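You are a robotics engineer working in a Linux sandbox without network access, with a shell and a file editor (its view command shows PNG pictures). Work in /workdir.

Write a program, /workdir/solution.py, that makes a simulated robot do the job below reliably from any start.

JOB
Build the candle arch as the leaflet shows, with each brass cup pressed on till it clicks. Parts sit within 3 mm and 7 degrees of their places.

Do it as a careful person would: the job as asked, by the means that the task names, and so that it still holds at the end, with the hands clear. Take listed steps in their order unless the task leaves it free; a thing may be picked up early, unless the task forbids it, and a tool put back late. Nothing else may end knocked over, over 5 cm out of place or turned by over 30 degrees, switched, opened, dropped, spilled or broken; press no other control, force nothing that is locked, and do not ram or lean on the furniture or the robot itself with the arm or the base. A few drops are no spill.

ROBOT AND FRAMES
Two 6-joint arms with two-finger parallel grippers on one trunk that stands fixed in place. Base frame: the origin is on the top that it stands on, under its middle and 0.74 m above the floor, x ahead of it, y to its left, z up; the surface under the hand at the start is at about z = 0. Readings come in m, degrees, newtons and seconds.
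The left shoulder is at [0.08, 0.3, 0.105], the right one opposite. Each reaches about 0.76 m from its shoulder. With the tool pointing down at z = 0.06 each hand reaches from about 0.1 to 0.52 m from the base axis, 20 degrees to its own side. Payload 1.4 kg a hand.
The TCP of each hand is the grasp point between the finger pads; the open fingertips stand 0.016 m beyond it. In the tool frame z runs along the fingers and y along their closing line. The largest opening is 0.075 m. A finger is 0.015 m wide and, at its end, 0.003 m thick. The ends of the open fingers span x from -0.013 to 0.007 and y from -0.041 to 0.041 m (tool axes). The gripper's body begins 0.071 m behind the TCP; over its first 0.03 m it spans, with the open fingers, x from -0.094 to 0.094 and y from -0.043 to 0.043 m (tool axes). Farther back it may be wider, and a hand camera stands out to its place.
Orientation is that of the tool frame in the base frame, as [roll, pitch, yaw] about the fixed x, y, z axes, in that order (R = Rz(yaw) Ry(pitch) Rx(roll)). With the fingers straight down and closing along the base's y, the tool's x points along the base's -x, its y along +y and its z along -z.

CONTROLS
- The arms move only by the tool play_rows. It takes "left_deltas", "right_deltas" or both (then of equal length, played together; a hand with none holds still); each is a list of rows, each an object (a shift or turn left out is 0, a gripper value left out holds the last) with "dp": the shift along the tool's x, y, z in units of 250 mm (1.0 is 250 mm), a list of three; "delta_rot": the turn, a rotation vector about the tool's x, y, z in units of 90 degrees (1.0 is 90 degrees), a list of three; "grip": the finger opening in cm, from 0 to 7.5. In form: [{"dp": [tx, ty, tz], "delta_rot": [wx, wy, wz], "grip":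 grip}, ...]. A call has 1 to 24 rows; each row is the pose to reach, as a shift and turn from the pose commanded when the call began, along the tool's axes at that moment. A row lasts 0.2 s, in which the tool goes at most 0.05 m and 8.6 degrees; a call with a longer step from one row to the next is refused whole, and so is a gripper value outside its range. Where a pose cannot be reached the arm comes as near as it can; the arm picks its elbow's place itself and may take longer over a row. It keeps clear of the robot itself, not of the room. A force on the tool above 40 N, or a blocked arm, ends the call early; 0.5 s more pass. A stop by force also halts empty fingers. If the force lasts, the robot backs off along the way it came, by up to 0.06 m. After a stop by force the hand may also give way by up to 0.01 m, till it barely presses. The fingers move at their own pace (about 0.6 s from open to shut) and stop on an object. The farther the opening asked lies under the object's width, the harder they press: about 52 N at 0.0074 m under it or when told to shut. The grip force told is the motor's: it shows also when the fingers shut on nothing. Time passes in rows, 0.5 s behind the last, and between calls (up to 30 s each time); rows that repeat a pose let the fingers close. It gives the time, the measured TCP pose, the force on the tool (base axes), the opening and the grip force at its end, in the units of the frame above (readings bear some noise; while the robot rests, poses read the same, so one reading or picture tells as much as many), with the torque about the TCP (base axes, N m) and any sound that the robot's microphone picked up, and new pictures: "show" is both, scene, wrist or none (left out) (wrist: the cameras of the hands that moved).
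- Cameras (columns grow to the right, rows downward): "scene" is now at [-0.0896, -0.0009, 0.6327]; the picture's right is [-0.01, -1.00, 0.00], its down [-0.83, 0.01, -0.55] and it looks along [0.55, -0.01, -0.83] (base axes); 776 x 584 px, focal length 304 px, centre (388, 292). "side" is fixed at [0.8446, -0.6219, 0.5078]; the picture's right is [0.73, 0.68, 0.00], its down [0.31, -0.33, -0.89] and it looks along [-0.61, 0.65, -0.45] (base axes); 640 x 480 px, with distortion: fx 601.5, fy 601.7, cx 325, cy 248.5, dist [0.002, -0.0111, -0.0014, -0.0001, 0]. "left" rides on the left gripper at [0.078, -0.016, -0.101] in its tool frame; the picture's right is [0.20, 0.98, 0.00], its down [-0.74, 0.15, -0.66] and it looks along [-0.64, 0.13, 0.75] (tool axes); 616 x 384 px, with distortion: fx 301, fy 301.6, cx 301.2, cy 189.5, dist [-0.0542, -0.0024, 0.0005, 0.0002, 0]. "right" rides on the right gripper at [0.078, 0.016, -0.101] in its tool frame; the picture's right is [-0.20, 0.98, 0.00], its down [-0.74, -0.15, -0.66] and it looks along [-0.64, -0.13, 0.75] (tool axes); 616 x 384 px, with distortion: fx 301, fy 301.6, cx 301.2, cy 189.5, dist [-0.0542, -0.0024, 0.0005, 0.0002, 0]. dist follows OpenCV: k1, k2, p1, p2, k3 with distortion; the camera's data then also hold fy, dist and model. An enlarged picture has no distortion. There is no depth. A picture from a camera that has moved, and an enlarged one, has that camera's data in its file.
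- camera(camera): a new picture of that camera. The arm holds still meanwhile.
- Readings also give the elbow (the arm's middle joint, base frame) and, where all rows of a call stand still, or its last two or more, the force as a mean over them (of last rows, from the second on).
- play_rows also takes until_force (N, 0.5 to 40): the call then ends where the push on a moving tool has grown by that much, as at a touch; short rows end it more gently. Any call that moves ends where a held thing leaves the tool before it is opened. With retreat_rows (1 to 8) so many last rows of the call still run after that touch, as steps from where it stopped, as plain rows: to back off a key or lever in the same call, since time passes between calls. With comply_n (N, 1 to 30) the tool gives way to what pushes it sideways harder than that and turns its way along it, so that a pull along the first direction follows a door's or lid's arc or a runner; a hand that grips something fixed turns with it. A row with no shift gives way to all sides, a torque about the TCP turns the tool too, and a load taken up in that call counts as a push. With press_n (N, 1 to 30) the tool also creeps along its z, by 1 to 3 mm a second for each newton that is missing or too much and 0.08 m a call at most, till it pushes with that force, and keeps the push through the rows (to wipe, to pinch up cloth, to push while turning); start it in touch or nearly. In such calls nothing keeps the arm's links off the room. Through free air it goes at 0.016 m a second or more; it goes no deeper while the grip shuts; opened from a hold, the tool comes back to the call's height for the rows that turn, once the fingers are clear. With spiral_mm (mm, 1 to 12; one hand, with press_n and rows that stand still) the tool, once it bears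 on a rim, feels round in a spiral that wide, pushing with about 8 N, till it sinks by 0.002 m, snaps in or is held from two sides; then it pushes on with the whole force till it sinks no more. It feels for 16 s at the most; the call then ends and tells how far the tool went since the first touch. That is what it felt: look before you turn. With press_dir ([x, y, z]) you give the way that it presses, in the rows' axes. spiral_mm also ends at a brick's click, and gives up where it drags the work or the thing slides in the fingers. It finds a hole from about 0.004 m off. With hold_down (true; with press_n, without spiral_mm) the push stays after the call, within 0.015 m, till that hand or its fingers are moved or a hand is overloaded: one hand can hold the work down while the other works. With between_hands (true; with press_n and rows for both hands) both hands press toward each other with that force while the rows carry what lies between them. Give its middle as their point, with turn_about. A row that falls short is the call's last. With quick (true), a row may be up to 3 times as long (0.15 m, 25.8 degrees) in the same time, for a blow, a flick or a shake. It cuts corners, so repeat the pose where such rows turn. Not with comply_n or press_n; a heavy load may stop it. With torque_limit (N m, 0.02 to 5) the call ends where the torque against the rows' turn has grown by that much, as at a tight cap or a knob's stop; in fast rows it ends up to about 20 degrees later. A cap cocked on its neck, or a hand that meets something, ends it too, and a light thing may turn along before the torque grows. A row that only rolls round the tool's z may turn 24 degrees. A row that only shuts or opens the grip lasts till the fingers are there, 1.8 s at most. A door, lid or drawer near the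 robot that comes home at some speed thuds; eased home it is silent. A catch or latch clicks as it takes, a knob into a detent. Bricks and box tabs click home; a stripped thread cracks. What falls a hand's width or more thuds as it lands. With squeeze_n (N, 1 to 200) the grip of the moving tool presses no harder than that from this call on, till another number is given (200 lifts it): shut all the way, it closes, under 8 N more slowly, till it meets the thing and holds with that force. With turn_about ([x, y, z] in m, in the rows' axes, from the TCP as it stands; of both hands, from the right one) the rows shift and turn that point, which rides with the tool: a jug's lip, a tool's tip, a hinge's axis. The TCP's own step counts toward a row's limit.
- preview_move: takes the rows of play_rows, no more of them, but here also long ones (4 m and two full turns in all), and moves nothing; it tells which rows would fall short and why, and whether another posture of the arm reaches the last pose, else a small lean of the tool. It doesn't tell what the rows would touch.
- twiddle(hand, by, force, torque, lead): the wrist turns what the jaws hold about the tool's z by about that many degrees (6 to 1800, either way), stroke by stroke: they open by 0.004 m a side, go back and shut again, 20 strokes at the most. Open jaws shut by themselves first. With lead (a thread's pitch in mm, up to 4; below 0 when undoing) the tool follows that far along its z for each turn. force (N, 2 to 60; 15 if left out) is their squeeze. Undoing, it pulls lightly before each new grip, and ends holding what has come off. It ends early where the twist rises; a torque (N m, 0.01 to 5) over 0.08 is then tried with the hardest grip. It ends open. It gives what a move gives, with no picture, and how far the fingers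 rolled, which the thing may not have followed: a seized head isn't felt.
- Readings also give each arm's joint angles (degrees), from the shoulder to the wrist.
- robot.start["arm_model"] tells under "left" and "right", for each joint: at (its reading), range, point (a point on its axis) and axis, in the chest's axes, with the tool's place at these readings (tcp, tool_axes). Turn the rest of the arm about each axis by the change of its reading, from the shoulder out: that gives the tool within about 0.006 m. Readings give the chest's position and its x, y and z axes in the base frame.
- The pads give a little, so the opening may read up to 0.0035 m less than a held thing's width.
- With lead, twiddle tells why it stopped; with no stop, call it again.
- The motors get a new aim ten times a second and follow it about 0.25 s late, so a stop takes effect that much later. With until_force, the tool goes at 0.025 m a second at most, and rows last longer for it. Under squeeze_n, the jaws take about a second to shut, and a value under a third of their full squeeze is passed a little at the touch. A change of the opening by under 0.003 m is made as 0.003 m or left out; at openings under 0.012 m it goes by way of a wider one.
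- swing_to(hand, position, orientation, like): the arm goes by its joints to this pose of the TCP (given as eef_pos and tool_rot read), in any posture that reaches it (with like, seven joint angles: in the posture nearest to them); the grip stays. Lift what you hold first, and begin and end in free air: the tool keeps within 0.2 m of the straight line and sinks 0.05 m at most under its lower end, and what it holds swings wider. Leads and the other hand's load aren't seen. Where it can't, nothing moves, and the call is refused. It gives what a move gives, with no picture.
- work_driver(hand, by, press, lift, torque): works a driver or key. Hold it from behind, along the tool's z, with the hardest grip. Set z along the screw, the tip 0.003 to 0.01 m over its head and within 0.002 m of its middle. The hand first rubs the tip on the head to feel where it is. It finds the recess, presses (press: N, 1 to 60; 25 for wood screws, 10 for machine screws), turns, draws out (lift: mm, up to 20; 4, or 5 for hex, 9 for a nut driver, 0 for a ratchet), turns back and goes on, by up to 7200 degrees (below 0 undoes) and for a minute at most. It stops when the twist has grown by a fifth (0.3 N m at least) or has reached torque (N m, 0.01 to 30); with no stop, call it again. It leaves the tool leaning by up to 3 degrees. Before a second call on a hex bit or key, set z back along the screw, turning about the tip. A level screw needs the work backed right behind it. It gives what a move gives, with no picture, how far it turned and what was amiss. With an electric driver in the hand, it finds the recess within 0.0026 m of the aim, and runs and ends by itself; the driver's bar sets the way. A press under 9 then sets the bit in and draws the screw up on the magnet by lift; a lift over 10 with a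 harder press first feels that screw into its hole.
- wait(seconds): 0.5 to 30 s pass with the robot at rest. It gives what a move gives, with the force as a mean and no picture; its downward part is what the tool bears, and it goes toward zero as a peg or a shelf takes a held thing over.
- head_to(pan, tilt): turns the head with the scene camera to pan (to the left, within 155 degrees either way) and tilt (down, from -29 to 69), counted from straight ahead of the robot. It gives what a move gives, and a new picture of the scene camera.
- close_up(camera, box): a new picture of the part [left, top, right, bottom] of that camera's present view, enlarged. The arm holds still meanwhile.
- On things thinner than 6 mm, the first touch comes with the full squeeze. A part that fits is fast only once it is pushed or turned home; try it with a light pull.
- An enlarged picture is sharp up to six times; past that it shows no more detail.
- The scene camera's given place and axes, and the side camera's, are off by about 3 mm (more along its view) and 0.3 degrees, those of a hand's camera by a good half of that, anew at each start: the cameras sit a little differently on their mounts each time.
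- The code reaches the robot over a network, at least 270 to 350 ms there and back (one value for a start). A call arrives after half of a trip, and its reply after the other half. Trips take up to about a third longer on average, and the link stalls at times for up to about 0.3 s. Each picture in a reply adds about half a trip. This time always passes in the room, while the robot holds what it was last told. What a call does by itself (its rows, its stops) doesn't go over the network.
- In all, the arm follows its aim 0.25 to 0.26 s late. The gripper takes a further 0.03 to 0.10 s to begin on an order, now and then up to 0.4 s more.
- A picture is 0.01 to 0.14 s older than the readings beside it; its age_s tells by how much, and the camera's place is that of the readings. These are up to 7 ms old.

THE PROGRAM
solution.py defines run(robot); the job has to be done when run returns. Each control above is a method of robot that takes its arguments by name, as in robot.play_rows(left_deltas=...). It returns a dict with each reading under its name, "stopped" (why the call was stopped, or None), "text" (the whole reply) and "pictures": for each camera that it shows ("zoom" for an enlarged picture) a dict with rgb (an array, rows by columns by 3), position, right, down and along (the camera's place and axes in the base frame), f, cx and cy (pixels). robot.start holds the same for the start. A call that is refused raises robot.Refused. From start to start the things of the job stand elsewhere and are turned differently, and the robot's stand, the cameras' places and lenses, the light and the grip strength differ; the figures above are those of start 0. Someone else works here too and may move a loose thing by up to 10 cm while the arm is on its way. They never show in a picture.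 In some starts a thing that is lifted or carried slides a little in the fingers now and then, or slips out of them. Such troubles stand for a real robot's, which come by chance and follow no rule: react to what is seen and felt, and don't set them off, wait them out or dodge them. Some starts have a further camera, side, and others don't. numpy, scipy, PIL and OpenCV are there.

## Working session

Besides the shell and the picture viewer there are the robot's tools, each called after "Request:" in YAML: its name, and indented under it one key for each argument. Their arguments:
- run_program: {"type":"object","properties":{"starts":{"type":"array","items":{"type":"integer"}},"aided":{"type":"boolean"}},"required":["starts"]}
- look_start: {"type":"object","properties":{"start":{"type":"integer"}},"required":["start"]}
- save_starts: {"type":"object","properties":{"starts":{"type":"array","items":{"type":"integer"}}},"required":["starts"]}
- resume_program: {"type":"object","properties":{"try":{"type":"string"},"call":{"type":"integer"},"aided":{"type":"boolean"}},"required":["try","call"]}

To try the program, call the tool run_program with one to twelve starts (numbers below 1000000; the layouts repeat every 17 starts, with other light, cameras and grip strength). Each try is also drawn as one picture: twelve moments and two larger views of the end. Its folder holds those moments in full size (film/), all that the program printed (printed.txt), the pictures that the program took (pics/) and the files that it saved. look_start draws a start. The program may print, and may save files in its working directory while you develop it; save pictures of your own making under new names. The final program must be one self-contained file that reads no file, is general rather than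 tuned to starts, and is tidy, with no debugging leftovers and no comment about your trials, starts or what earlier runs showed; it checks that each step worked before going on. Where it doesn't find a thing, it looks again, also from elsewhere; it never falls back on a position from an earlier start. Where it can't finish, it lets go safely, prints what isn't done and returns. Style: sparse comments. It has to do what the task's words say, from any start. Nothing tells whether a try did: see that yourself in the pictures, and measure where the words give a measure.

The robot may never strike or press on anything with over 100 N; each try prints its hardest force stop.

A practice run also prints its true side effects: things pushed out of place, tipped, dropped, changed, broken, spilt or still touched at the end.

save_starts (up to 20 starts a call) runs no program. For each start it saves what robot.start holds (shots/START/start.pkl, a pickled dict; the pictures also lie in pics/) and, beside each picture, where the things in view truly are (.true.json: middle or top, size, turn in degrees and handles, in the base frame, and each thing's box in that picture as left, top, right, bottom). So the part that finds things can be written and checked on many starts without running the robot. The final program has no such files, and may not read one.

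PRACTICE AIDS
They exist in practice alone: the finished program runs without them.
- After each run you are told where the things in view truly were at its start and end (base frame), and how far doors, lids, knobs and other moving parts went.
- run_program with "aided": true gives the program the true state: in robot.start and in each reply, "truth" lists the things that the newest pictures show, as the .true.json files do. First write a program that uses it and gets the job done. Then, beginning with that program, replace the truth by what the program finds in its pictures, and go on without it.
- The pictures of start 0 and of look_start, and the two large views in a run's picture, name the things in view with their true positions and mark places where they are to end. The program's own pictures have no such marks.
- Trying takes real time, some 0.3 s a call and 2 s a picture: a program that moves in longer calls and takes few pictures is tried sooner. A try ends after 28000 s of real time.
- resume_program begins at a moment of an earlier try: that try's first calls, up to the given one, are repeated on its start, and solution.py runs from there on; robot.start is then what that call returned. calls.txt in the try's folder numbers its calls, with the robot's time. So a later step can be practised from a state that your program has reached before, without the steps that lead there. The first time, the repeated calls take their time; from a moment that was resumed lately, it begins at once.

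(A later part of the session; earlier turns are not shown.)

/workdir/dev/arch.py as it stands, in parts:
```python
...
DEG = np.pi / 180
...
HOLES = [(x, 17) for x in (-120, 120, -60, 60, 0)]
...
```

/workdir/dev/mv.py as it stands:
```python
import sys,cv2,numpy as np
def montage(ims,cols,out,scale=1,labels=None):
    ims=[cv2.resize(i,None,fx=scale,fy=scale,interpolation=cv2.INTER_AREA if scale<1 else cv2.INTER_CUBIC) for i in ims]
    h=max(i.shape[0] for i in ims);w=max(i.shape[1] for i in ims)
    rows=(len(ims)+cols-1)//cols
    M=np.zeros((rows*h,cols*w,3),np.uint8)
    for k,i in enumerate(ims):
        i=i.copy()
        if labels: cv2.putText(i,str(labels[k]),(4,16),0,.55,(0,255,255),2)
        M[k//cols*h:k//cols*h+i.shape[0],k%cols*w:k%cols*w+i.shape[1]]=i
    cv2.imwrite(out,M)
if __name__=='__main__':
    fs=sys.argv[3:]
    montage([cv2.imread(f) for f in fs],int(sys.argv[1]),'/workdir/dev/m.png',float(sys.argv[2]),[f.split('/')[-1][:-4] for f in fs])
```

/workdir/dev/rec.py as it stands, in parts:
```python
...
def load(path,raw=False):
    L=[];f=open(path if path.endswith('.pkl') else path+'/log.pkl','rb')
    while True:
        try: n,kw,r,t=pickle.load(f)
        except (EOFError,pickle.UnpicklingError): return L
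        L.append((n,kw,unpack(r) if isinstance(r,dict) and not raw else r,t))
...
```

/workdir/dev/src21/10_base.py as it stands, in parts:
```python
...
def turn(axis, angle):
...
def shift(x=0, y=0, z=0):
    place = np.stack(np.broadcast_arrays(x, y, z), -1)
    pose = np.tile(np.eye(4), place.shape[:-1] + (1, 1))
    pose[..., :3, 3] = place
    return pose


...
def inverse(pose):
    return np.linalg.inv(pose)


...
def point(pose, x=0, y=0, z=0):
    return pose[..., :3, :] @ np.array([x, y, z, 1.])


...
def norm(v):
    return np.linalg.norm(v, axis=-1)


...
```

```bash
cd /workdir; cat dev/jolt2.py dev/rec2.py dev/tools.py dev/replay.py; ls -la --time-style=full-iso runs | tail -50; df -h /workdir | tail -1
```

```text
from tools import *
# first call in which a seated wooden part other than the held one moves >6 mm
for run in sorted(sum([glob.glob(f'../runs/{a}*') for a in sys.argv[1:]],[])):
    try: L=load(run,raw=True)
    except Exception as e: continue
    prev=None
    for i,(n,k,r,t) in enumerate(L):
        if not isinstance(r,dict): continue
        T=r.get('truth',[]);F=[x for x in T if 'foot' in x['name']]
        if not F: continue
        P=shift(*np.array(F[0]['centre'])*1000-(0,0,14))@turn(Z,F[0]['yaw']*DEG)
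        if prev is not None and n=='play_rows' and [x['name'] for x in T]==[x['name'] for x in prev[0]]:
            h='left' if 'left_deltas' in k else 'right'
            loc=lambda x:point(inverse(prev[1]),*np.array(x['centre'])*1000)
            e=point(inverse(prev[1]),*np.array(r[h+'_eef_pos'])*1000)
            thrown=[a for a,b in zip(prev[0],T) if abs(loc(a)[0])<150 and abs(loc(a)[1])<45 and loc(a)[2]<70 and abs(loc(a)[0]-e[0])>40 and norm(loc(a)-loc(b))>5]
            if thrown and abs(e[1]-17)<25 and e[2]<160 and abs(e[0])<140:
                print(run[8:],f'c{i}',h,'tcp',e.round(),'rows',len(k[h+'_deltas']),'uf',k.get('until_force'),'gap',L[prev[2]][2][h+'_finger_gap'],r[h+'_finger_gap'],'F',r[h+'_wrist_force'],(r['stopped'] or '')[:75],r.get('heard',''),'t',r['time'])
                for a,b in zip(prev[0],T):
                    if abs(loc(a)[0])<150 and abs(loc(a)[1])<45: print('      ',a['name'][:14].ljust(14),loc(a).round(),a['tilt'],a['yaw'],'->',loc(b).round(),b['tilt'],b['yaw'])
                break
        prev=T,P,i
# dev robot: records calls, dumps the job's state before each align, draws overlays, compares with the truth
import pickle,os,cv2,numpy as np,builtins
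from rec import Rec
import tools as T,arch as A
from arch import *
A.View.__getstate__=lambda s:{k:v for k,v in s.__dict__.items() if k not in('rgb','light','maps')}
class Dev(Rec):
    k=0;truth=[]
    def __reduce__(s): return (int,())
    def __getattr__(s,n):
        if n.startswith('__'): raise AttributeError
        f=Rec.__getattr__(s,n)
        def call(**kw):
            r=f(**kw)
            if r.get('truth'): s.truth=(r['truth']+s.truth)[:len(r['truth'])+(len(s.last) if n=='close_up' and s.was=='camera' else 0)];s.last=r['truth']
            s.was=n
            return r
        return call
    def dump(s,tag,*x):
        os.makedirs('st',exist_ok=True)
        for a in x[0].arms: a.reading={k:v for k,v in a.reading.items() if k!='pictures'}
        pickle.dump(x,open(f'st/{s.n:04d}_{tag}.pkl','wb'))
    def snap(s,job,arm,fit,part):
        a,b=T.overlay(fit.views[0],fit.scene,1.5),T.overlay(fit.views[1],fit.scene,1)
        cv2.imwrite(f'fit_c{s.n}.jpg',np.hstack([a,b[:576]]),[cv2.IMWRITE_JPEG_QUALITY,88])
        A.print(f'    [fit c{s.n}]',compare(job,arm,part,s.truth))
def compare(job,arm,part,truth):
    F=[t for t in truth if 'foot' in t['name']]
    if part is None or not F: return ''
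    H=44 if part.shape is CANDLE else part.shape.height/2;c=point(part.pose,z=H)+np.array(F[0]['centre'])*1000-point(job.foot.pose,z=14)
    C=[t for t in truth if T.NAMES[t['name']] is part.shape and norm(np.array(t['centre'])*1000-c)<25]
    if not C: return ''
    t=min(C,key=lambda t:norm(np.array(t['centre'])*1000-c))
    return f"true-est {((np.array(t['centre'])*1000-c)@turn(Z,heading(arm.tool,Y)-np.pi/2)[:3,:3]).round(1)} tilt {t['tilt']} est {round(lean(part.pose)/DEG)}"
def start(robot):
    np.set_printoptions(suppress=True,linewidth=200,legacy='1.25')
    dev=Dev(robot);f=open('dbg.txt','w',buffering=1)
    def log(*a):
        builtins.print(f'c{dev.n}',*a,file=f)
        if str(a[0]).startswith(('Trying','Not done','The candle')): builtins.print(f'c{dev.n}',*a)
    A.print=log
    for name in('align','review','survey'):
        def wrap(g,name=name):
            def h(s,*a):
                dev.dump(name,s,*a);return g(s,*a)
            return h
        setattr(A.Job,name,wrap(getattr(A.Job,name)))
    return dev
import sys,glob,time;sys.path.insert(0,'/workdir/dev')
import numpy as np,cv2,json
import arch as A
from arch import *
from rec import load
from mv import montage
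np.set_printoptions(precision=2,suppress=True,linewidth=190)
K6=np.array([1,1,1,DEG,DEG,DEG])
NAMES={'candle arch foot':FOOT,'short column':SHORT,'medium column':MEDIUM,'tall column':TALL,'wooden heart':HEART,'wooden star':STAR,'arch candle':CANDLE,'brass candle cup':CUP}
def truths(L):
    T={}
    for n,k,r,t in L:
        if isinstance(r,dict):
            for x in r.get('truth',[]): T[x['name'],tuple(x['centre'])]=x
    return list(T.values())
def overlay(view,things,scale=1):
    d=Drawing(view,things);im=view.rgb[...,::-1].copy()
    if scale!=1: im=cv2.resize(im,None,fx=scale,fy=scale,interpolation=cv2.INTER_CUBIC)
    key={};lab=np.array([key.setdefault((id(p[1]),p[2]),len(key)) for p in d.pieces]+[-1])
    idx=np.full(im.shape[:2],-1,np.int16)
    for k,p in enumerate(d.pieces): cv2.fillConvexPoly(idx,(((p[4]+.5)*scale-.5)*16).astype(np.int32),k,shift=4)
    lab=lab[idx];e=(lab!=np.roll(lab,-1,0))|(lab!=np.roll(lab,-1,1));im[e]=(255,255,0);return im
import copyreg
SHAPES={s.name:s for s in [FOOT,WOOD_TRAY,CANDLE_TRAY,LEAFLET,BASKET,POLE,PLINTH,UPPER_ARM,PALM,FOREARM,WRIST,*KIT]}
SHAPES.update({f'camera{k}':v for k,v in CAMERAS.items()});SHAPES['camera']=CAMERAS[1].__class__('camera','robot',[block(62,0,72,72,-84,-124)])
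SHAPES.update({f'finger{k}':v for k,v in FINGERS.items()})
def get_shape(n): return SHAPES[n]
copyreg.pickle(Shape,lambda s:(get_shape,([k for k,v in SHAPES.items() if v is s][0],)))
def crops(views,things,at,size=45,px=200,plain=False):
    out=[]
    for v in views:
        u=v.project([at])[0];r=size*v.f/norm(point(v.pose)-at);k=px/(2*r)
        M=np.array([[k,0,px/2-k*u[0]],[0,k,px/2-k*u[1]]])
        im=cv2.warpAffine(v.rgb[...,::-1],M,(px,px),flags=cv2.INTER_CUBIC)
        if not plain:
            d=Drawing(v,things);key={};lab=np.array([key.setdefault((id(p[1]),p[2]),len(key)) for p in d.pieces]+[-1]);idx=np.full((px,px),-1,np.int16)
            for j,p in enumerate(d.pieces): cv2.fillConvexPoly(idx,((p[4]*k+M[:,2])*16).clip(-1e6,1e6).astype(np.int32),j,shift=4)
            lab=lab[idx];im[(lab!=np.roll(lab,-1,0))|(lab!=np.roll(lab,-1,1))]=(255,255,0)
        out.append(im)
    return out
# state(run,n): the job as dumped before call n+1, with a robot that replays the logged replies from there on
from tools import *
import pickle,rec,rec2
LOGS={}
class Replay:
    class Refused(Exception): pass
    def __init__(s,L,n): s.L,s.n=L,n
    def __getattr__(s,name):
        if name=='snap' or name.startswith('__'): raise AttributeError
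        def call(**kw):
            s.n+=1;n,k,r,t=s.L[s.n];assert n==name,(n,name,s.n);r=rec.unpack(r);s.truth=r.get('truth');return r
        return call
def state(run,n,tag='align'):
    run=f'/workdir/runs/{run}'
    if run not in LOGS: LOGS[run]=load(run,raw=True)
    job,*args=pickle.load(open(f'{run}/st/{n:04d}_{tag}.pkl','rb'))
    job.robot=Replay(LOGS[run],n)
    for a in job.arms: a.robot=job.robot
    return job,args
def dumps(run,tag='align'):
    return sorted(int(f.split('/')[-1][:4]) for f in glob.glob(f'/workdir/runs/{run}/st/*_{tag}.pkl'))
drwxr-xr-x  4 agent agent 4096 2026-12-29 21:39:03.478829910 +0000 010_start11
drwxr-xr-x  4 agent agent 4096 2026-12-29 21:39:07.606830061 +0000 010_start13
drwxr-xr-x  4 agent agent 4096 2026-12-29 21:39:11.706830211 +0000 010_start14
drwxr-xr-x  4 agent agent 4096 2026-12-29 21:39:15.702830357 +0000 010_start16
drwxr-xr-x  4 agent agent 4096 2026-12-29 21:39:19.522830496 +0000 010_start2
drwxr-xr-x  4 agent agent 4096 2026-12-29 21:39:23.466830641 +0000 010_start3
drwxr-xr-x  4 agent agent 4096 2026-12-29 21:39:27.370830783 +0000 010_start6
drwxr-xr-x  4 agent agent 4096 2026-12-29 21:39:31.438830932 +0000 010_start7
drwxr-xr-x  4 agent agent 4096 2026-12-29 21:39:35.358831075 +0000 010_start9
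drwxr-xr-x  4 agent agent 4096 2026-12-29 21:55:53.114866811 +0000 011_start5
drwxr-xr-x  4 agent agent 4096 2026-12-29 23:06:07.187020832 +0000 012_start5
drwxr-xr-x  4 agent agent 4096 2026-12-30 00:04:47.863149510 +0000 013_start102
drwxr-xr-x  4 agent agent 4096 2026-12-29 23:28:56.055070863 +0000 013_start103
drwxr-xr-x  4 agent agent 4096 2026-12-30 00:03:58.063147690 +0000 013_start104
drwxr-xr-x  4 agent agent 4096 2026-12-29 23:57:55.455134437 +0000 013_start105
drwxr-xr-x  4 agent agent 4096 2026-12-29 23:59:38.379138199 +0000 013_start106
drwxr-xr-x  4 agent agent 4096 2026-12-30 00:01:27.939142203 +0000 013_start108
drwxr-xr-x  4 agent agent 4096 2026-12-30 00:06:07.439152419 +0000 013_start109
drwxr-xr-x  4 agent agent 4096 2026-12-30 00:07:43.135155916 +0000 013_start110
drwxr-xr-x  4 agent agent 4096 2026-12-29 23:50:13.731117561 +0000 013_start112
drwxr-xr-x  4 agent agent 4096 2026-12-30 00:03:19.003146262 +0000 013_start113
drwxr-xr-x  4 agent agent 4096 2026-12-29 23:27:27.931067643 +0000 013_start115
drwxr-xr-x  4 agent agent 4096 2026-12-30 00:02:32.195144552 +0000 013_start117
drwxr-xr-x  4 agent agent 4096 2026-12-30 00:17:55.959178315 +0000 014_start102
drwxr-xr-x  4 agent agent 4096 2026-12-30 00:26:32.903197208 +0000 015_start102
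drwxr-xr-x  4 agent agent 4096 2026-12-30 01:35:38.627348731 +0000 016_start102
drwxr-xr-x  4 agent agent 4096 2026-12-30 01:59:36.803401295 +0000 017_start102
drwxr-xr-x  4 agent agent 4096 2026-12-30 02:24:24.799455681 +0000 018_start0
drwxr-xr-x  5 agent agent 4096 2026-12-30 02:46:42.019504555 +0000 019_start120
drwxr-xr-x  5 agent agent 4096 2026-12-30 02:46:57.535505122 +0000 019_start132
drwxr-xr-x  5 agent agent 4096 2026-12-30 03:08:19.927551992 +0000 020_start120
drwxr-xr-x  5 agent agent 4096 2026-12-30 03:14:35.027565702 +0000 020_start132
drwxr-xr-x  5 agent agent 4096 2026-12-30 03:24:34.641397768 +0000 021_start136
drwxr-xr-x  5 agent agent 4096 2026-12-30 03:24:56.831588428 +0000 021_start137
drwxr-xr-x  5 agent agent 4096 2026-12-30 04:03:51.007673741 +0000 021_start138
drwxr-xr-x  5 agent agent 4096 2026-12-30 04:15:08.947698519 +0000 021_start139
drwxr-xr-x  5 agent agent 4096 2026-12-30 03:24:10.433482151 +0000 021_start142
drwxr-xr-x  5 agent agent 4096 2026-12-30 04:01:55.991669537 +0000 021_start143
drwxr-xr-x  5 agent agent 4096 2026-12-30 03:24:34.676852946 +0000 021_start145
drwxr-xr-x  5 agent agent 4096 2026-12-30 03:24:34.827587624 +0000 021_start146
drwxr-xr-x  5 agent agent 4096 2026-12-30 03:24:33.663587582 +0000 021_start148
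drwxr-xr-x  5 agent agent 4096 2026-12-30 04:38:28.703749679 +0000 021_start149
drwxr-xr-x  5 agent agent 4096 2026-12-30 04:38:08.903748955 +0000 021_start150
drwxr-xr-x  5 agent agent 4096 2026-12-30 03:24:10.187802275 +0000 021_start152
drwxr-xr-x  5 agent agent 4096 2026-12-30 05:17:47.671835897 +0000 022_start153
drwxr-xr-x  5 agent agent 4096 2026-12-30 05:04:57.651807754 +0000 022_start154
drwxr-xr-x  5 agent agent 4096 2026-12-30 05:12:11.019823593 +0000 022_start157
drwxr-xr-x  5 agent agent 4096 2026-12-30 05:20:40.555842216 +0000 022_start158
drwxr-xr-x  5 agent agent 4096 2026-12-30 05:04:55.539807676 +0000 022_start161
drwxr-xr-x  5 agent agent 4096 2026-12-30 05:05:58.427809975 +0000 022_start164
/dev/vda        252G  7.9G   74G  10% /
```

```bash
cd /workdir/dev; export OMP_NUM_THREADS=1 OPENBLAS_NUM_THREADS=1; time python3 jolt2.py 013 015 016 017 018 020 021 022 2>&1 | cut -c1-260
```

```text
013_start102 c220 left tcp [-124.   11.   92.] rows 7 uf 7 gap 0.0244 0.0244 F [-1.4, -0.3, -0.5] stopped in row 7 (left hand): the force on the tool changed by as much as w thud t 442.3
       candle arch fo [ 0.  0. 14.] 0 -85.0 -> [ 0.  2. 14.] 0 -84.0
       short column   [120.  17.  39.] 0 65.0 -> [227. -15.  19.] 90 44.0
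       medium column  [60. 17. 51.] 0 51.0 -> [60. 20. 51.] 0 30.0
       tall column    [-1. 16. 64.] 0 -145.0 -> [-19.   7.  39.] 90 78.0
       medium column  [-61.  16.  51.] 0 119.0 -> [-60. 129.  11.] 90 107.0
       short column   [-120.   17.   39.] 0 46.0 -> [-120.   18.   39.] 2 42.0
       wooden heart   [-91. -27.  40.] 0 94.0 -> [-89. -26.  40.] 1 96.0
       wooden star    [ -0. -27.  45.] 0 95.0 -> [  1. -24.  45.] 0 96.0
       wooden heart   [ 90. -27.  40.] 0 -85.0 -> [ 91. -23.  40.] 0 -84.0
       brass candle c [-121.   16.   82.] 1 -61.0 -> [-121.   17.   73.] 2 -60.0
013_start108 c588 right tcp [ 69.  13. 111.] rows 7 uf 7 gap 0.0241 0.0241 F [-1.1, -0.3, 1.8] stopped in row 6 (right hand): the force on the tool changed by as much as  thud t 1190.5
       candle arch fo [ 0.  0. 14.] 0 -100.0 -> [-0.  1. 14.] 0 -100.0
       short column   [120.  17.  39.] 0 -158.0 -> [120.  18.  39.] 0 -164.0
       medium column  [60. 18. 51.] 0 53.0 -> [61. 18. 52.] 2 70.0
       tall column    [ 1. 17. 64.] 0 -131.0 -> [ 14. 111.  13.] 91 -179.0
       medium column  [-60.  18.  51.] 0 81.0 -> [-60.  18.  51.] 0 80.0
       short column   [-120.   18.   39.] 0 40.0 -> [-120.   17.   39.] 0 41.0
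       wooden heart   [ 90. -27.  40.] 0 -100.0 -> [ 90. -26.  40.] 0 -100.0
       wooden star    [ -0. -26.  45.] 0 -100.0 -> [  0. -25.  45.] 0 -100.0
       wooden heart   [-90. -26.  40.] 0 -100.0 -> [-90. -26.  40.] 0 -100.0
       brass candle c [ 61.  17. 107.] 1 -48.0 -> [ 62.  16. 100.] 10 -44.0
       brass candle c [-120.   18.   72.] 0 -28.0 -> [-120.   17.   72.] 0 -27.0
013_start109 c174 left tcp [50.  8. 67.] rows 7 uf None gap 0.021 0.021 F [-0.3, 0.4, 6.4]   t 374.4
       candle arch fo [-0.  0. 14.] 0 -90.0 -> [-7. -6. 14.] 0 -91.0
       short column   [120.  17.  39.] 0 -77.0 -> [113.   8.  39.] 0 -78.0
       medium column  [-60.  18.  51.] 0 -14.0 -> [-66.  13.  51.] 0 -15.0
       medium column  [60. 17. 65.] 1 14.0 -> [54. 10. 52.] 2 14.0
       short column   [-120.   18.   39.] 0 -122.0 -> [-127.   14.   39.] 0 -123.0
       wooden heart   [ 90. -27.  40.] 0 90.0 -> [ 82. -35.  40.] 0 89.0
       wooden star    [ -0. -26.  45.] 0 90.0 -> [ -8. -33.  45.] 0 89.0
       wooden heart   [-90. -27.  40.] 0 -90.0 -> [-97. -31.  40.] 0 -91.0
020_start132 c543 right tcp [ 66.  15. 122.] rows 2 uf None gap 0.0245 0.0305 F [2.0, 0.8, 0.3]   t 925.2
       candle arch fo [ 0.  0. 14.] 0 -103.0 -> [-45.  -7.  14.] 0 -101.0
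       short column   [120.  17.  39.] 0 -104.0 -> [74. 14. 39.] 0 -109.0
       medium column  [60. 18. 51.] 0 -162.0 -> [14. 12. 51.] 0 -179.0
       tall column    [ 0. 16. 64.] 0 -143.0 -> [-46.  60.  27.] 111 -87.0
       medium column  [-59.  17.  51.] 0 -39.0 -> [-106.    7.   51.] 0 -38.0
       short column   [-120.   16.   39.] 0 5.0 -> [-165.    5.   39.] 0 7.0
       wooden heart   [-89. -27.  40.] 0 -103.0 -> [-134.  -38.   40.] 0 -101.0
       wooden star    [  0. -27.  45.] 0 -103.0 -> [-44. -35.  45.] 0 -101.0
       wooden heart   [ 90. -26.  40.] 0 -103.0 -> [ 46. -30.  40.] 0 -101.0
       brass candle c [-59.  17.  97.] 0 20.0 -> [-106.    6.   97.] 0 21.0
021_start149 c409 right tcp [122.  18.  97.] rows 2 uf None gap 0.0242 0.0302 F [-0.4, 1.0, 0.6]   t 798.3
       candle arch fo [ 0.  0. 14.] 0 -103.0 -> [ 5. -3. 14.] 0 -103.0
       short column   [120.  18.  39.] 0 -110.0 -> [126.  15.  39.] 3 -132.0
       medium column  [60. 18. 51.] 0 174.0 -> [66.  3. 82.] 19 -180.0
       tall column    [ 1. 18. 64.] 0 -143.0 -> [19. 21. 64.] 0 -159.0
       medium column  [-60.  17.  51.] 0 -9.0 -> [-56.  16.  52.] 4 -52.0
       short column   [-120.   16.   39.] 0 3.0 -> [-115.   14.   39.] 0 13.0
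       wooden heart   [ 91. -26.  40.] 0 77.0 -> [ 96. -28.  43.] 5 77.0
       wooden star    [  0. -27.  45.] 0 77.0 -> [  7. -28.  48.] 4 77.0
       wooden heart   [-90. -28.  40.] 0 -103.0 -> [-86. -29.  41.] 4 -103.0
021_start150 c414 left tcp [113.  16. 100.] rows 2 uf None gap 0.0244 0.0306 F [0.6, 0.8, -0.2]   t 913.6
       candle arch fo [-0. -0. 14.] 0 -9.0 -> [33.  9. 14.] 0 -9.0
       short column   [-119.   18.   39.] 0 132.0 -> [-85.  26.  40.] 4 132.0
       medium column  [60. 18. 51.] 0 -143.0 -> [94. 26. 53.] 0 -126.0
       tall column    [ 0. 17. 64.] 0 -127.0 -> [31. 26. 64.] 3 -153.0
       medium column  [-59.  17.  51.] 0 -55.0 -> [-6. 27. 41.] 5 -73.0
       short column   [120.  18.  39.] 0 -81.0 -> [154.  25.  39.] 0 -107.0
       wooden heart   [ 90. -26.  40.] 0 171.0 -> [124. -18.  40.] 3 171.0
       wooden star    [  0. -26.  45.] 0 171.0 -> [ 33. -18.  45.] 1 171.0
       wooden heart   [-90. -27.  40.] 0 -9.0 -> [-57. -18.  40.] 1 -9.0
       brass candle c [119.  17.  82.] 1 95.0 -> [103. 165.  26.] 117 -60.0
022_start153 c212 left tcp [-120.   15.   92.] rows 8 uf 3 gap 0.0243 0.0245 F [0.5, -0.1, 0.1]  thud t 446.0
       candle arch fo [ 0.  0. 14.] 0 -85.0 -> [-0.  9. 14.] 0 -83.0
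       short column   [-120.   18.   39.] 0 82.0 -> [-120.   22.   40.] 3 109.0
       medium column  [61. 19. 60.] 180 -135.0 -> [82. -8. 43.] 97 -149.0
       tall column    [-1. 17. 64.] 0 -143.0 -> [ -59. -231.   37.] 118 -171.0
       medium column  [-61.  17.  51.] 0 118.0 -> [-50.   0. 104.] 45 137.0
       short column   [120.  17.  39.] 0 12.0 -> [119.  30.  39.] 2 45.0
       brass candle c [-120.   17.   82.] 1 -59.0 -> [-120.   20.   76.] 7 -58.0
real	0m6.324s
user	0m4.583s
sys	0m1.451s
```

```bash
cd /workdir/dev; cat jolts.py footjumps.py ent.py | head -90; python3 - <<'E'
from tools import *
L=load('../runs/021_start138',raw=True)
for i in (400,401,402):
    n,k,r,t=L[i]; print(n,{a:(b if a!='truth' else len(b)) for a,b in r.items() if a not in('pictures','text')})
print(L[400][2]['truth'])
E
```

```text
from tools import *
# a jolt: a wooden part seated in the foot moves >2.5 mm while the hand holds a cup or nothing
for run in sorted(sum([glob.glob(f'../runs/{a}*') for a in sys.argv[1:]],[])):
    try: L=load(run,raw=True)
    except Exception as e: continue
    last=None;snaps=[];ev=[]
    for i,(n,k,r,t) in enumerate(L):
        if not isinstance(r,dict): continue
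        if 'snap' in r.get('heard','') or 'click' in r.get('heard',''): snaps.append(i)
        T=r.get('truth',[]);F=[x for x in T if 'foot' in x['name']]
        if not F: continue
        P=shift(*np.array(F[0]['centre'])*1000)@turn(Z,F[0]['yaw']*DEG)
        C=np.array([point(inverse(P),*np.array(x['centre'])*1000) for x in T if 'column' in x['name']]).reshape(-1,3)
        seated=sum(any(norm(c[:2]-h)<2.5 and min(abs(c[2]-z) for z in(25,37,50))<2.5 for c in C) for h in HOLES)
        if last is not None and n=='play_rows' and len(C)>=last[1] and seated<last[0]:
            h='left' if 'left_deltas' in k else 'right'
            ev.append(f"   c{i} seated {last[0]}->{seated} snaps before {len(snaps)} gap {r[h+'_finger_gap']} rows {len(k[h+'_deltas'])} uf {k.get('until_force')} F {r[h+'_wrist_force']} {(r.get('stopped') or '')[:90]} {r.get('heard','')}")
        last=seated,len(C)
    print(run[8:],len(L),'snaps',snaps);print(*ev[:4],sep='\n') if ev else 0
from tools import *
for run in sorted(sum([glob.glob(f'../runs/{a}*') for a in sys.argv[1:]],[])):
    try: L=load(run,raw=True)
    except Exception as e: continue
    last=None
    for i,(n,k,r,t) in enumerate(L):
        if not isinstance(r,dict): continue
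        F=[x for x in r.get('truth',[]) if 'foot' in x['name']]
        if not F: continue
        c=np.array(F[0]['centre'])*1000
        if last is not None and norm(c-last[0])>2.5:
            h='left' if 'left_deltas' in k else 'right'
            print(run[8:],i,n,(c-last[0]).round(),'in foot',((c-last[0])@turn(Z,last[1]*DEG)[:3,:3]).round(),'yaw',F[0]['yaw']-last[1],'tilt',F[0]['tilt'],'gap',r.get(h+'_finger_gap'),(r.get('stopped') or '')[:90],r.get('heard',''))
        last=c,F[0]['yaw']
from tools import *
import re
for run in sys.argv[1:]:
    L=load('../runs/'+run,raw=True)
    lines=open(f'../runs/{run}/dbg.txt').read().splitlines()
    for l in lines:
        m=re.match(r'c(\d+)\s+(entered|down) \[(.*?)\]',l)
        if not m: continue
        n=int(m[1]);h=float(m[3].split()[-1]);name,k,r,t=L[n]
        if (m[2]=='entered' and (h>11 or r['stopped'])) or (m[2]=='down' and h>1.5):
            hand='left' if 'left_deltas' in k else 'right'
            print(run,l[:70],len(k[hand+'_deltas']),np.round(r[hand+'_joint angles']),'|',(r['stopped'] or '')[:200])
play_rows {'stopped': None, 'time': 810.6, 'left_eef_pos': [-0.2006, 0.5611, 0.2438], 'left_tool_rot': [-179.9, 24.9, -45.0], 'left_wrist_force': [-0.5, 0.4, 0.3], 'left_wrist_torque': [0.01, 0.02, 0.0], 'left_finger_gap': 0.0339, 'left_grip_force': 0.0, 'left_joint angles': [-135.0, 14.4, 0.0, 61.0, 79.7, 89.8, 0.0], 'left_elbow': [-0.001, 0.361, 0.3609], 'right_eef_pos': [0.2632, -0.4126, 0.081], 'right_tool_rot': [-178.1, 10.9, 148.8], 'right_wrist_force': [0.0, 0.5, -1.9], 'right_wrist_torque': [-0.04, -0.03, 0.0], 'right_finger_gap': 0.0243, 'right_grip_force': 55.1, 'right_joint angles': [-27.8, -8.4, 0.0, 121.5, 56.1, 92.5, 3.3], 'right_elbow': [0.044, -0.2908, 0.3658], "right joints allow a turn about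 the tool's z of": [120.0, -130.0], 'chest position': [-0.0002, -0.0001, 0.1048], 'chest axes': [[1.0, 0.0, 0.0], [0.0, 1.0, 0.0], [0.0, 0.0, 1.0]], 'head pan, tilt': [0.0, 57.1], 'truth': 16}
play_rows {'stopped': None, 'time': 814.2, 'left_eef_pos': [-0.2006, 0.5611, 0.2438], 'left_tool_rot': [-179.9, 24.9, -45.0], 'left_wrist_force': [0.3, 0.9, -0.2], 'left_wrist_torque': [0.02, -0.01, 0.03], 'left_finger_gap': 0.0339, 'left_grip_force': 0.0, 'left_joint angles': [-135.0, 14.4, 0.0, 61.0, 79.7, 89.8, 0.0], 'left_elbow': [-0.001, 0.361, 0.3609], 'right_eef_pos': [0.3431, -0.1829, 0.157], 'right_tool_rot': [-178.8, 12.1, -155.3], 'right_wrist_force': [-2.4, 0.0, -1.6], 'right_wrist_torque': [0.01, 0.02, -0.05], 'right_finger_gap': 0.0243, 'right_grip_force': 54.6, 'right_joint angles': [23.2, 6.3, 0.0, 89.8, 71.8, 90.9, -1.5], 'right_elbow': [0.105, -0.281, 0.3668], "right joints allow a turn about the tool's z of": [120.0, -120.0], 'chest position': [-0.0002, -0.0001, 0.1048], 'chest axes': [[1.0, 0.0, 0.0], [0.0, 1.0, 0.0], [0.0, 0.0, 1.0]], 'head pan, tilt': [0.0, 57.1], 'truth': 16}
camera {'stopped': None, 'taken': '', 'truth': 16}
[{'name': 'candle arch foot', 'centre': [0.287, -0.161, 0.014], 'size': [0.31, 0.09, 0.028], 'yaw': -38.0, 'tilt': 0, 'foot_top_z': [0.0, 0.028]}, {'name': 'short column', 'centre': [0.393, -0.221, 0.039], 'size': [0.022, 0.021, 0.054], 'yaw': -131.0, 'tilt': 0, 'foot_top_z': [0.012, 0.066]}, {'name': 'medium column', 'centre': [0.345, -0.184, 0.051], 'size': [0.022, 0.021, 0.078], 'yaw': 134.0, 'tilt': 0, 'foot_top_z': [0.012, 0.091]}, {'name': 'tall column', 'centre': [0.298, -0.147, 0.064], 'size': [0.022, 0.021, 0.104], 'yaw': -117.0, 'tilt': 0, 'foot_top_z': [0.012, 0.116]}, {'name': 'medium column', 'centre': [0.25, -0.11, 0.051],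 'size': [0.022, 0.021, 0.078], 'yaw': -23.0, 'tilt': 0, 'foot_top_z': [0.012, 0.091]}, {'name': 'short column', 'centre': [0.203, -0.074, 0.039], 'size': [0.022, 0.021, 0.054], 'yaw': -92.0, 'tilt': 0, 'foot_top_z': [0.012, 0.066]}, {'name': 'wooden heart', 'centre': [0.342, -0.237, 0.04], 'size': [0.042, 0.012, 0.052], 'yaw': 142.0, 'tilt': 0, 'foot_top_z': [0.014, 0.066]}, {'name': 'wooden star', 'centre': [0.271, -0.182, 0.045], 'size': [0.046, 0.012, 0.062], 'yaw': 142.0, 'tilt': 0, 'foot_top_z': [0.014, 0.076]}, {'name': 'wooden heart', 'centre': [0.2, -0.127, 0.04], 'size': [0.042, 0.012, 0.052], 'yaw': -38.0, 'tilt': 0, 'foot_top_z': [0.014, 0.066]}, {'name': 'arch candle', 'centre': [0.41, -0.389, 0.052], 'size': [0.02, 0.02, 0.088], 'yaw': -90.0, 'tilt': 0, 'foot_top_z': [0.008, 0.096]}, {'name': 'arch candle', 'centre': [0.41, -0.437, 0.052], 'size': [0.02, 0.02, 0.088], 'yaw': -90.0, 'tilt': 0, 'foot_top_z': [0.008, 0.096]}, {'name': 'arch candle', 'centre': [0.41, -0.485, 0.052], 'size': [0.02, 0.02, 0.088], 'yaw': -90.0, 'tilt': 0, 'foot_top_z': [0.008, 0.096]}, {'name': 'arch candle', 'centre': [0.41, -0.533, 0.052], 'size': [0.02, 0.02, 0.088], 'yaw': -90.0, 'tilt': 0, 'foot_top_z': [0.008, 0.096]}, {'name': 'arch candle', 'centre': [0.41, -0.581, 0.052], 'size': [0.02, 0.02, 0.088], 'yaw': -90.0, 'tilt': 0, 'foot_top_z': [0.008, 0.096]}, {'name': 'brass candle cup', 'centre': [0.268, -0.403, 0.062], 'size': [0.04, 0.039, 0.027], 'yaw': -90.0, 'tilt': 0, 'foot_top_z': [0.048, 0.075]}, {'name': 'brass candle cup', 'centre': [0.11, -0.454, 0.014], 'size': [0.04, 0.039, 0.027], 'yaw': 88.0, 'tilt': 0, 'foot_top_z': [0.0, 0.027]}]
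```

```bash
cd /workdir/dev; export OMP_NUM_THREADS=1 OPENBLAS_NUM_THREADS=1; cat > mini.py <<'E'
from tools import *
for run in sorted(sum([glob.glob(f'../runs/{a}*') for a in sys.argv[1:]],[])):
    try: L=load(run,raw=True)
    except Exception as e: continue
    prev=None;out=[]
    for i,(n,k,r,t) in enumerate(L):
        if not isinstance(r,dict): continue
        T=r.get('truth',[]);F=[x for x in T if 'foot' in x['name']]
        if 'left_eef_pos' in r: last=r
        if not F: continue
        P=shift(*np.array(F[0]['centre'])*1000-(0,0,14))@turn(Z,F[0]['yaw']*DEG)
        loc=lambda x:point(inverse(P),*np.array(x['centre'])*1000)
        C={}
        for x in T:
            if 'column' in x['name']:
                l=loc(x)
                for hx,hy in HOLES:
                    if norm(l[:2]-(hx,hy))<3 and l[2]<66: C[hx]=x['yaw']-F[0]['yaw']*0
        if prev is not None:
            es=[point(inverse(P),*np.array(last[h+'_eef_pos'])*1000) for h in('left','right')]
            a=int(norm(es[1]-(0,17,80))<norm(es[0]-(0,17,80)));e=es[a];h=('left','right')[a]
            d={x:(C[x]-prev[x]+180)%360-180 for x in C if x in prev and norm(e[:2]-(x,17))>35}
            if d and max(map(abs,d.values()))>=3:
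                out.append(f"   c{i} {n} tcp {e.round()} gap {last[h+'_finger_gap']} uf {k.get('until_force')} {d} {r.get('heard','')}")
        prev=C
    print(run[8:],len(L),len(out));print(*out[:14],sep='\n') if out else 0
E
python3 mini.py 013 015 016 017 018 020 021 022 | cut -c1-170
```

```text
013_start102 647 1
   c220 play_rows tcp [-124.   11.   92.] gap 0.0244 uf 7 {60: -21.0} thud
013_start103 2 0
013_start104 617 0
013_start105 504 0
013_start106 519 0
013_start108 605 1
   c588 play_rows tcp [ 69.  12. 111.] gap 0.0241 uf 7 {120: -6.0, -60: -1.0, -120: 1.0} thud
013_start109 443 1
   c286 play_rows tcp [-59.  18. 120.] gap 0.0241 uf 7 {120: 1.0, 60: -5.0, -120: -2.0} 
013_start110 702 0
013_start112 335 0
013_start113 628 0
013_start115 2 0
013_start117 529 0
020_start120 580 0
020_start132 682 1
   c543 play_rows tcp [112.  19. 122.] gap 0.0305 uf None {60: -17.0, -60: 1.0, -120: 2.0} 
021_start136 38 0
021_start137 38 0
021_start138 594 0
021_start139 585 0
021_start142 39 0
021_start143 569 0
021_start145 38 0
021_start146 38 0
021_start148 39 0
021_start149 1115 7
   c409 play_rows tcp [117.  21.  97.] gap 0.0302 uf None {-60: -43.0, -120: 10.0} 
   c410 play_rows tcp [117.  22.  97.] gap 0.0382 uf None {-120: -16.0} 
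   c411 play_rows tcp [123.  16. 129.] gap 0.0382 uf None {-120: 3.0} 
   c610 play_rows tcp [ 16.  21. 115.] gap 0.0211 uf None {120: -5.0, -120: 3.0} 
   c681 play_rows tcp [ 8. 18. 81.] gap 0.0216 uf None {-120: -4.0} 
   c683 play_rows tcp [-0. 15. 84.] gap 0.0204 uf None {-120: 44.0} 
   c686 play_rows tcp [-5. 14. 77.] gap 0.0206 uf 14 {-120: 8.0} 
021_start150 958 9
   c414 play_rows tcp [ 80.   6. 100.] gap 0.0306 uf None {-120: 0.0, 0: -26.0, 120: -26.0} 
   c415 play_rows tcp [ 78.   9. 100.] gap 0.0385 uf None {-120: 1.0, 120: 6.0} 
   c416 play_rows tcp [ 63.  14. 126.] gap 0.0385 uf None {-120: -3.0} 
   c417 camera tcp [ 58.  11. 131.] gap 0.0385 uf None {-120: 8.0} 
   c418 close_up tcp [ 56.  17. 131.] gap 0.0385 uf None {-120: 3.0, 120: -2.0} 
   c426 close_up tcp [-736.  -49.  244.] gap 0.0385 uf None {-120: -59.0, 120: -127.0} 
   c427 head_to tcp [-741. -163.  244.] gap 0.0385 uf None {-120: -86.0, 120: -67.0} 
   c428 close_up tcp [-741. -158.  244.] gap 0.0385 uf None {-120: -3.0, 120: -22.0} 
   c684 play_rows tcp [-41.  18.  79.] gap 0.0213 uf None {-120: -9.0} 
021_start152 39 0
022_start153 405 1
   c212 play_rows tcp [-119.   10.   92.] gap 0.0245 uf 3 {120: 33.0} thud
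022_start154 79 0
022_start157 284 0
022_start158 543 0
022_start161 67 0
022_start164 75 0
```

```bash
cd /workdir; for r in 021_start138 021_start149 022_start153; do echo == $r; grep -n -E "cup" runs/$r/dbg.txt | head -24 | cut -c1-210; done; cat dev/rec.py; head -5 runs/022_start153/calls.txt; sed -n 205,216p runs/022_start153/calls.txt | cut -c1-200
```

```text
== 021_start138
9:c38     fit cup [ 325.8 -394.7   22.5] 1 172 0.7 0.7 0
10:c38     fit cup [ 322.8 -397.1   25.1] 49 -138 0.28 0.28 0
11:c38     fit cup [ 325.2 -394.4   23.8] 114 52 0.35 0.35 0.1
12:c38     fit cup [ 325.6 -394.6   16.7] 179 -58 0.57 0.57 3.7
13:c38     fit cup [ 326.2 -395.1   20.4] 23 -50 0.48 0.48 2.4
14:c38     fit cup [ 326.2 -395.2   20.5] 21 -60 0.5 0.5 2.1
15:c38    BEST cup [ 325.8 -394.7   22.5] 1 [(0.7, 224.7, 1), (0.5, 61.0, 21), (0.48, 50.7, 23), (0.57, 47.8, 179)] 6
16:c38     fit cup [ 271.7 -400.9   22.7] 0 -106 0.66 0.66 0
17:c38     fit cup [ 270.8 -399.5   24.4] 49 -53 0.33 0.33 0.1
18:c38     fit cup [ 272.3 -401.    24. ] 114 47 0.27 0.27 0
19:c38     fit cup [ 271.6 -400.9   16.4] 179 -57 0.53 0.53 3.9
20:c38     fit cup [ 272.7 -401.1   19.4] 32 -66 0.4 0.4 3.8
21:c38     fit cup [ 273.9 -403.4   21. ] 102 76 0.33 0.33 4.4
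22:c38    BEST cup [ 271.7 -400.9   22.7] 0 [(0.66, 166.6, 0), (0.53, 33.0, 179), (0.4, 14.0, 32), (0.33, 12.4, 49)] 6
23:c38     fit cup [ 338.1 -524.6   22.5] 1 139 0.73 0.73 0
24:c38     fit cup [ 336.7 -519.4   25.4] 48 -71 0.33 0.33 0
25:c38     fit cup [ 335.7 -524.8   24.7] 113 178 0.35 0.35 0
26:c38     fit cup [ 337.9 -524.3   17.1] 179 -80 0.55 0.55 3.2
27:c38     fit cup [ 337.8 -523.4   21.3] 29 -74 0.49 0.49 1.9
28:c38     fit cup [ 337.2 -521.2   22.5] 54 -81 0.33 0.33 2.9
29:c38    BEST cup [ 338.1 -524.6   22.5] 1 [(0.73, 206.4, 1), (0.55, 47.9, 179), (0.49, 47.5, 29), (0.35, 19.3, 113)] 6
30:c38     fit cup [ 164.3 -563.2   13.4] 1 93 0.63 0.63 0
31:c38     fit cup [ 165.6 -557.3   18. ] 48 -104 0.27 0.27 0
32:c38     fit cup [ 167.9 -558.6   17.4] 113 109 0.27 0.27 0
== 021_start149
9:c37     fit cup [ 238.5 -231.1   21.8] 1 119 0.66 0.66 0
10:c37     fit cup [ 234.9 -228.    24.8] 48 -72 0.29 0.29 0
11:c37     fit cup [ 235.5 -231.2   25.3] 112 170 0.31 0.31 0
12:c37     fit cup [ 235.2 -228.8   20.9] 180 160 0.46 0.46 0
13:c37     fit cup [ 238.1 -228.    21.8] 43 -83 0.37 0.37 1.6
14:c37     fit cup [ 238.3 -232.2   19.1] 52 -77 0.31 0.31 5.9
15:c37    BEST cup [ 238.5 -231.1   21.8] 1 [(0.66, 185.3, 1), (0.46, 74.7, 180), (0.37, 25.2, 43), (0.31, 6.5, 112)] 6
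16:c37     fit cup [ 335.1 -256.7   22.6] 0 -32 0.71 0.71 0
17:c37     fit cup [ 331.5 -253.7   25.2] 48 -54 0.33 0.33 0
18:c37     fit cup [ 331.7 -254.7   24.7] 112 152 0.4 0.4 0
19:c37     fit cup [ 331.6 -254.7   20.7] 180 44 0.49 0.49 0
20:c37     fit cup [ 335.6 -256.4   19.3] 13 -44 0.64 0.64 2.6
21:c37     fit cup [ 337.  -256.5   20.1] 81 100 0.43 0.43 6.9
22:c37    BEST cup [ 335.1 -256.7   22.6] 0 [(0.71, 181.3, 0), (0.49, 76.3, 180), (0.64, 70.8, 13), (0.4, 40.6, 112)] 6
23:c37     fit cup [ 238.7 -323.2   22.2] 1 133 0.67 0.67 0
24:c37     fit cup [ 240.3 -322.8   23.5] 49 -165 0.38 0.38 0
25:c37     fit cup [ 238.8 -323.3   24.1] 114 27 0.29 0.29 0
26:c37     fit cup [ 239.  -321.1   20.9] 180 114 0.35 0.35 0
27:c37     fit cup [ 238.9 -324.    21. ] 3 -113 0.6 0.6 0
28:c37     fit cup [ 239.1 -322.8   19.7] 38 -93 0.33 0.33 3.6
29:c37    BEST cup [ 238.7 -323.2   22.2] 1 [(0.67, 185.6, 1), (0.6, 128.5, 3), (0.38, 39.5, 49), (0.35, 23.7, 180)] 6
30:c37     fit cup [ 369.7 -378.3   22.5] 0 -138 0.76 0.76 0
31:c37     fit cup [ 365.9 -373.1   25.5] 48 -51 0.39 0.39 0
32:c37     fit cup [ 365.3 -376.9   25.5] 113 167 0.35 0.35 0
== 022_start153
9:c36     fit cup [ 280.2 -193.2   22.2] 0 -114 0.67 0.67 0
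10:c36     fit cup [ 275.3 -189.4   25.3] 48 -37 0.34 0.34 0
11:c36     fit cup [ 277.  -193.9   25.7] 113 178 0.29 0.29 0
12:c36     fit cup [ 277.1 -191.4   20.5] 180 105 0.41 0.41 0
13:c36     fit cup [ 280.3 -193.8   18.1] 43 -77 0.37 0.37 5.4
14:c36     fit cup [ 280.3 -193.9   17.9] 43 -77 0.35 0.35 5.4
15:c36    BEST cup [ 280.2 -193.2   22.2] 0 [(0.67, 189.0, 0), (0.41, 49.8, 180), (0.34, 18.6, 48), (0.37, 6.5, 43)] 6
17:c36     fit cup [ 344.3 -236.5   22.4] 0 -29 0.68 0.68 0
18:c36     fit cup [ 342.  -235.5   26.4] 48 154 0.42 0.42 0
19:c36     fit cup [ 340.1 -234.8   25. ] 112 160 0.34 0.34 0
20:c36     fit cup [ 342.6 -235.5   18.5] 179 21 0.52 0.52 1.8
21:c36     fit cup [ 342.7 -235.2   21.2] 23 -32 0.55 0.55 1.6
22:c36     fit cup [ 344.6 -236.3   19. ] 13 -34 0.62 0.62 2.9
23:c36    BEST cup [ 344.3 -236.5   22.4] 0 [(0.68, 180.7, 0), (0.55, 73.4, 23), (0.52, 68.8, 179), (0.42, 64.1, 48)] 6
25:c36     fit cup [ 339.9 -320.5   22.6] 1 -103 0.72 0.72 0
26:c36     fit cup [ 336.7 -318.4   25.2] 48 -47 0.31 0.31 0
27:c36     fit cup [ 335.3 -318.    25.6] 112 165 0.35 0.35 0
28:c36     fit cup [ 338.9 -321.5   19.8] 180 -19 0.43 0.43 0.3
29:c36     fit cup [ 340.1 -320.1   20.1] 22 -69 0.51 0.51 2.7
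30:c36     fit cup [ 339.7 -320.4   21.5] 112 51 0.37 0.37 2.4
31:c36    BEST cup [ 339.9 -320.5   22.6] 1 [(0.72, 184.7, 1), (0.43, 48.6, 180), (0.51, 40.0, 22), (0.35, 20.6, 112)] 6
33:c36     fit cup [ 272.2 -357.3   21.8] 0 91 0.64 0.64 0
34:c36     fit cup [ 269.2 -352.5   25.3] 48 -69 0.29 0.29 0
35:c36     fit cup [ 271.4 -354.9   25.4] 113 69 0.34 0.34 0
import pickle,cv2,numpy as np,time
def pack(r):
    r=dict(r);P={}
    for k,p in r.get('pictures',{}).items():
        p=dict(p);p['rgb']=cv2.imencode('.png',p['rgb'],[cv2.IMWRITE_PNG_COMPRESSION,1])[1];P[k]=p
    r['pictures']=P;return r
def unpack(r):
    r=dict(r);r['pictures']={k:dict(p,rgb=cv2.imdecode(p['rgb'],1)) for k,p in r['pictures'].items()};return r
class Rec:
    def __init__(s,robot):
        s._r=robot;s.start=robot.start;s.Refused=robot.Refused;s.f=open('log.pkl','wb');s.tag='';s.n=0
        s.put('start',{},robot.start)
    def put(s,n,kw,r): pickle.dump((n,kw,pack(r) if isinstance(r,dict) else r,s.tag),s.f);s.f.flush()
    def __getattr__(s,n):
        def call(**kw):
            s.n+=1
            try: r=getattr(s._r,n)(**kw)
            except s.Refused as e:
                s.put(n,kw,str(e));raise
            s.put(n,kw,r);return r
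        return call
def load(path,raw=False):
    L=[];f=open(path if path.endswith('.pkl') else path+'/log.pkl','rb')
    while True:
        try: n,kw,r,t=pickle.load(f)
        except (EOFError,pickle.UnpicklingError): return L
        L.append((n,kw,unpack(r) if isinstance(r,dict) and not raw else r,t))
class Dev(Rec):
    k=0
    def snap(s,view,fit):
        from tools import overlay
        s.k+=1
        im=overlay(view,fit.scene,2);cv2.imwrite(f'fit{s.k:03d}_c{s.n}.jpg',im,[cv2.IMWRITE_JPEG_QUALITY,90]);print(f'    [fit{s.k:03d} call {s.n}]')
1 5.7 s play_rows
2 11.4 s play_rows
3 12.8 s head_to
4 13.3 s close_up
5 13.9 s close_up
205 437.1 s camera
206 437.7 s close_up
207 439.7 s play_rows
208 440.9 s play_rows
209 441.3 s camera
210 441.8 s close_up
211 443.6 s play_rows
212 446.0 s play_rows
213 447.5 s play_rows
214 448.9 s play_rows
215 450.2 s play_rows
216 451.2 s play_rows
```

```bash
cd /workdir; for r in 021_start138 021_start149 022_start153; do echo == $r; grep -v -E "^c[0-9]+ +(fit|BEST)" runs/$r/dbg.txt | grep -A14 -m1 -E "plan cup" | cut -c1-230; done; sed -n 395,410p runs/021_start149/calls.txt | tr '\n' ';'
```

```text
== 021_start138
c280 plan cup right 21 cost 0.6 direct
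c285   near 0.54 [ 1.4 -1.2  0.1 -0.3 -0.1  0. ] far 0.54 [ 1.8 -2.3 -0.6 -2.2 -0.7  0. ]
c285     [fit c285] 
c285 seize cup [ 165.4 -564.2   13.6] moved [ 1.1 -1.   0.1] share [0.55, 0.0] q [-73.  -5.  32.  43.  -0. -10.] open 12.0
c289   gap 24.3 miss [-0.8  0.4  0.5] force [0.6 0.4 2.6]
c294   near 0.71 [-0.1 -0.1  0.5 -0.3 -1.7  0. ] far 0.72 [-0.  -0.2  0.4 -0.3 -2.5  0. ]
c294     [fit c294] 
c294 aim cup share [[0.7, 0.0], [0.78, 0.91], [0.54, 0.79]] hold [-0.3 -0.1  0.8 -0.2 -0.5  0. ] foot [0.  0.8] at [-1.1 -1.8 41.7] q [63. -9. 20. 59. -2. -3.]
c298   near 0.7 [ 0.2  0.  -0.3 -0.3 -1.7  0. ] far 0.7 [ 0.3 -0.  -0.4 -0.3 -2.1  0. ]
c298     [fit c298] 
c298 aim cup share [[0.71, 0.0], [0.76, 0.86], [0.57, 0.76]] hold [ 0.1  0.  -0.3 -0.3 -1.6  0. ] foot [-0.6  0.7] at [ 0.9  1.6 14.8] q [62. -7. 25. 53. -2. -3.]
c301   above [0.4 0.3 8. ] [ 0.  -0.1 -1. ]
c306   near 0.61 [ 1.   0.3  0.8  0.5 -1.3  0. ] far 0.61 [ 1.1 -0.3  1.  -2.6 -1.3  0. ]
c306     [fit c306] 
c306   left [0.61, 0.6] 0.0 [ 0.7  0.1  0.9  0.3 -1.2  0. ] foot [ 0.  -0.3]
== 021_start149
c342 plan cup right 25 cost 1.5 direct
c347   near 0.66 [-0.2 -0.   0.2  0.3  0.2  0. ] far 0.63 [-0.8  0.3  0.6  0.7  1.7  0. ]
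c347     [fit c347] 
c347 seize cup [ 369.7 -378.4   22.8] moved [ 0.1 -0.1  0.3] share [0.66, 0.61] q [-15. -10.  40.  32.   4.  -3.] open 12.0
c351   gap 24.2 miss [ 0.2 -0.7  0.9] force [ 1.4 -1.1  1.9]
c355   near 0.58 [-2.1 -0.1  0.3 -0.2 -2.4  0. ] far 0.59 [-2.  -0.2  0.2 -0.2 -3.9  0. ]
c355     [fit c355] 
c355 aim cup share [[0.52, 0.64], [0.79, 0.83], [0.54, 0.7]] hold [-2.4  0.   0.5 -0.2 -1.2  0. ] foot [ 0.8 -0.8] at [ 1.5 -4.5 45.4] q [ 49.  34. -30.  57.   2.   1.]
c359   near 0.6 [ 0.5 -0.3 -0.4 -0.1 -1.   0. ] far 0.61 [ 0.6 -0.3 -0.4 -0.1 -1.4  0. ]
c359     [fit c359] 
c359 aim cup share [[0.57, 0.63], [0.8, 0.88], [0.73, 0.68]] hold [ 0.2 -0.1 -0.3 -0.1  0.1  0. ] foot [-0.  -0.5] at [-0.8  1.3 14.5] q [ 48.  35. -25.  50.   1.   2.]
c361   above [0.6 0.6 8.2] [-0.2 -0.7 -0.9]
c366   near 0.67 [ 1.4  1.   0.4  0.4 -1.4  0. ] far 0.68 [ 1.7  1.1  0.2  0.6 -1.7  0. ]
c366     [fit c366] 
c366   left [0.6, 0.7] 0.0 [ 0.8  0.6  0.4  0.2 -1.3  0. ] foot [-0.6  0.4]
== 022_start153
c195 plan cup left 29 cost 1.0 direct
c198   near 0.71 [ 0.4 -0.9 -0.2 -0.4 -0.2  0. ] far 0.76 [ 0.6 -1.2 -0.2 -0.9 -0.5  0. ]
c198     [fit c198] true-est [-1.1 -0.5 -0. ] tilt 0 est 0
c198 seize cup [ 280.5 -194.    22. ] moved [ 0.3 -0.8 -0.2] share [0.68, 0.83] q [-66.  37. -22.  43.  -1.   0.] open 12.0
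c202   gap 24.3 miss [ 0.3 -0.7  0.3] force [-0.2  2.4 -0.5]
c206   near 0.72 [-1.4  0.2  2.   0.1  0.   0. ] far 0.73 [-1.4  0.1  2.1  0.2 -0.1  0. ]
c206     [fit c206] true-est [ 0.5  0.4 -0.1] tilt 0 est 1
c206 aim cup share [[0.67, 0.78], [0.81, 0.85], [0.85, 0.92]] hold [-1.2  0.1  2.   0.2 -0.2  0. ] foot [0.3 0.2] at [-0.6 -4.9 44.9] q [-28.  -7.  22.  44.  -2.   3.]
c210   near 0.75 [-0.  -0.   0.1  0.2 -1.1  0. ] far 0.75 [ 0.  -0.   0.1  0.2 -1.   0. ]
c210     [fit c210] true-est [ 0.3  0.6 -1.1] tilt 0 est 2
c210 aim cup share [[0.68, 0.81], [0.88, 0.87], [0.84, 0.93]] hold [ 0.1 -0.1  0.   0.2 -1.   0. ] foot [-0.1  0.1] at [-0.7  0.  15.7] q [-27.  -5.  27.  37.  -3.   5.]
c211   above [-0.4  0.4 10. ] [-0.3  0.1  0.9]
c212   !! thud None
c212   lowered 2.5 3 False [0.6 2.1 2.5] [ 0.5 -0.1  0.1]
c213   !! thud, thud stopped in row 4 (left hand): the force on the tool changed by as much as was asked; the commanded pose now lies on the row's line, as far along as the tool got
395 779.2 s play_rows;396 780.9 s play_rows;397 782.7 s play_rows;398 785.0 s play_rows;399 785.5 s camera;400 786.4 s close_up;401 788.7 s play_rows;402 790.0 s play_rows;403 790.5 s camera;404 791.2 s close_up;405 793.1 s play_rows;406 794.3 s play_rows;407 795.5 s play_rows;408 796.8 s play_rows;409 798.3 s play_rows;410 800.0 s play_rows;
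```

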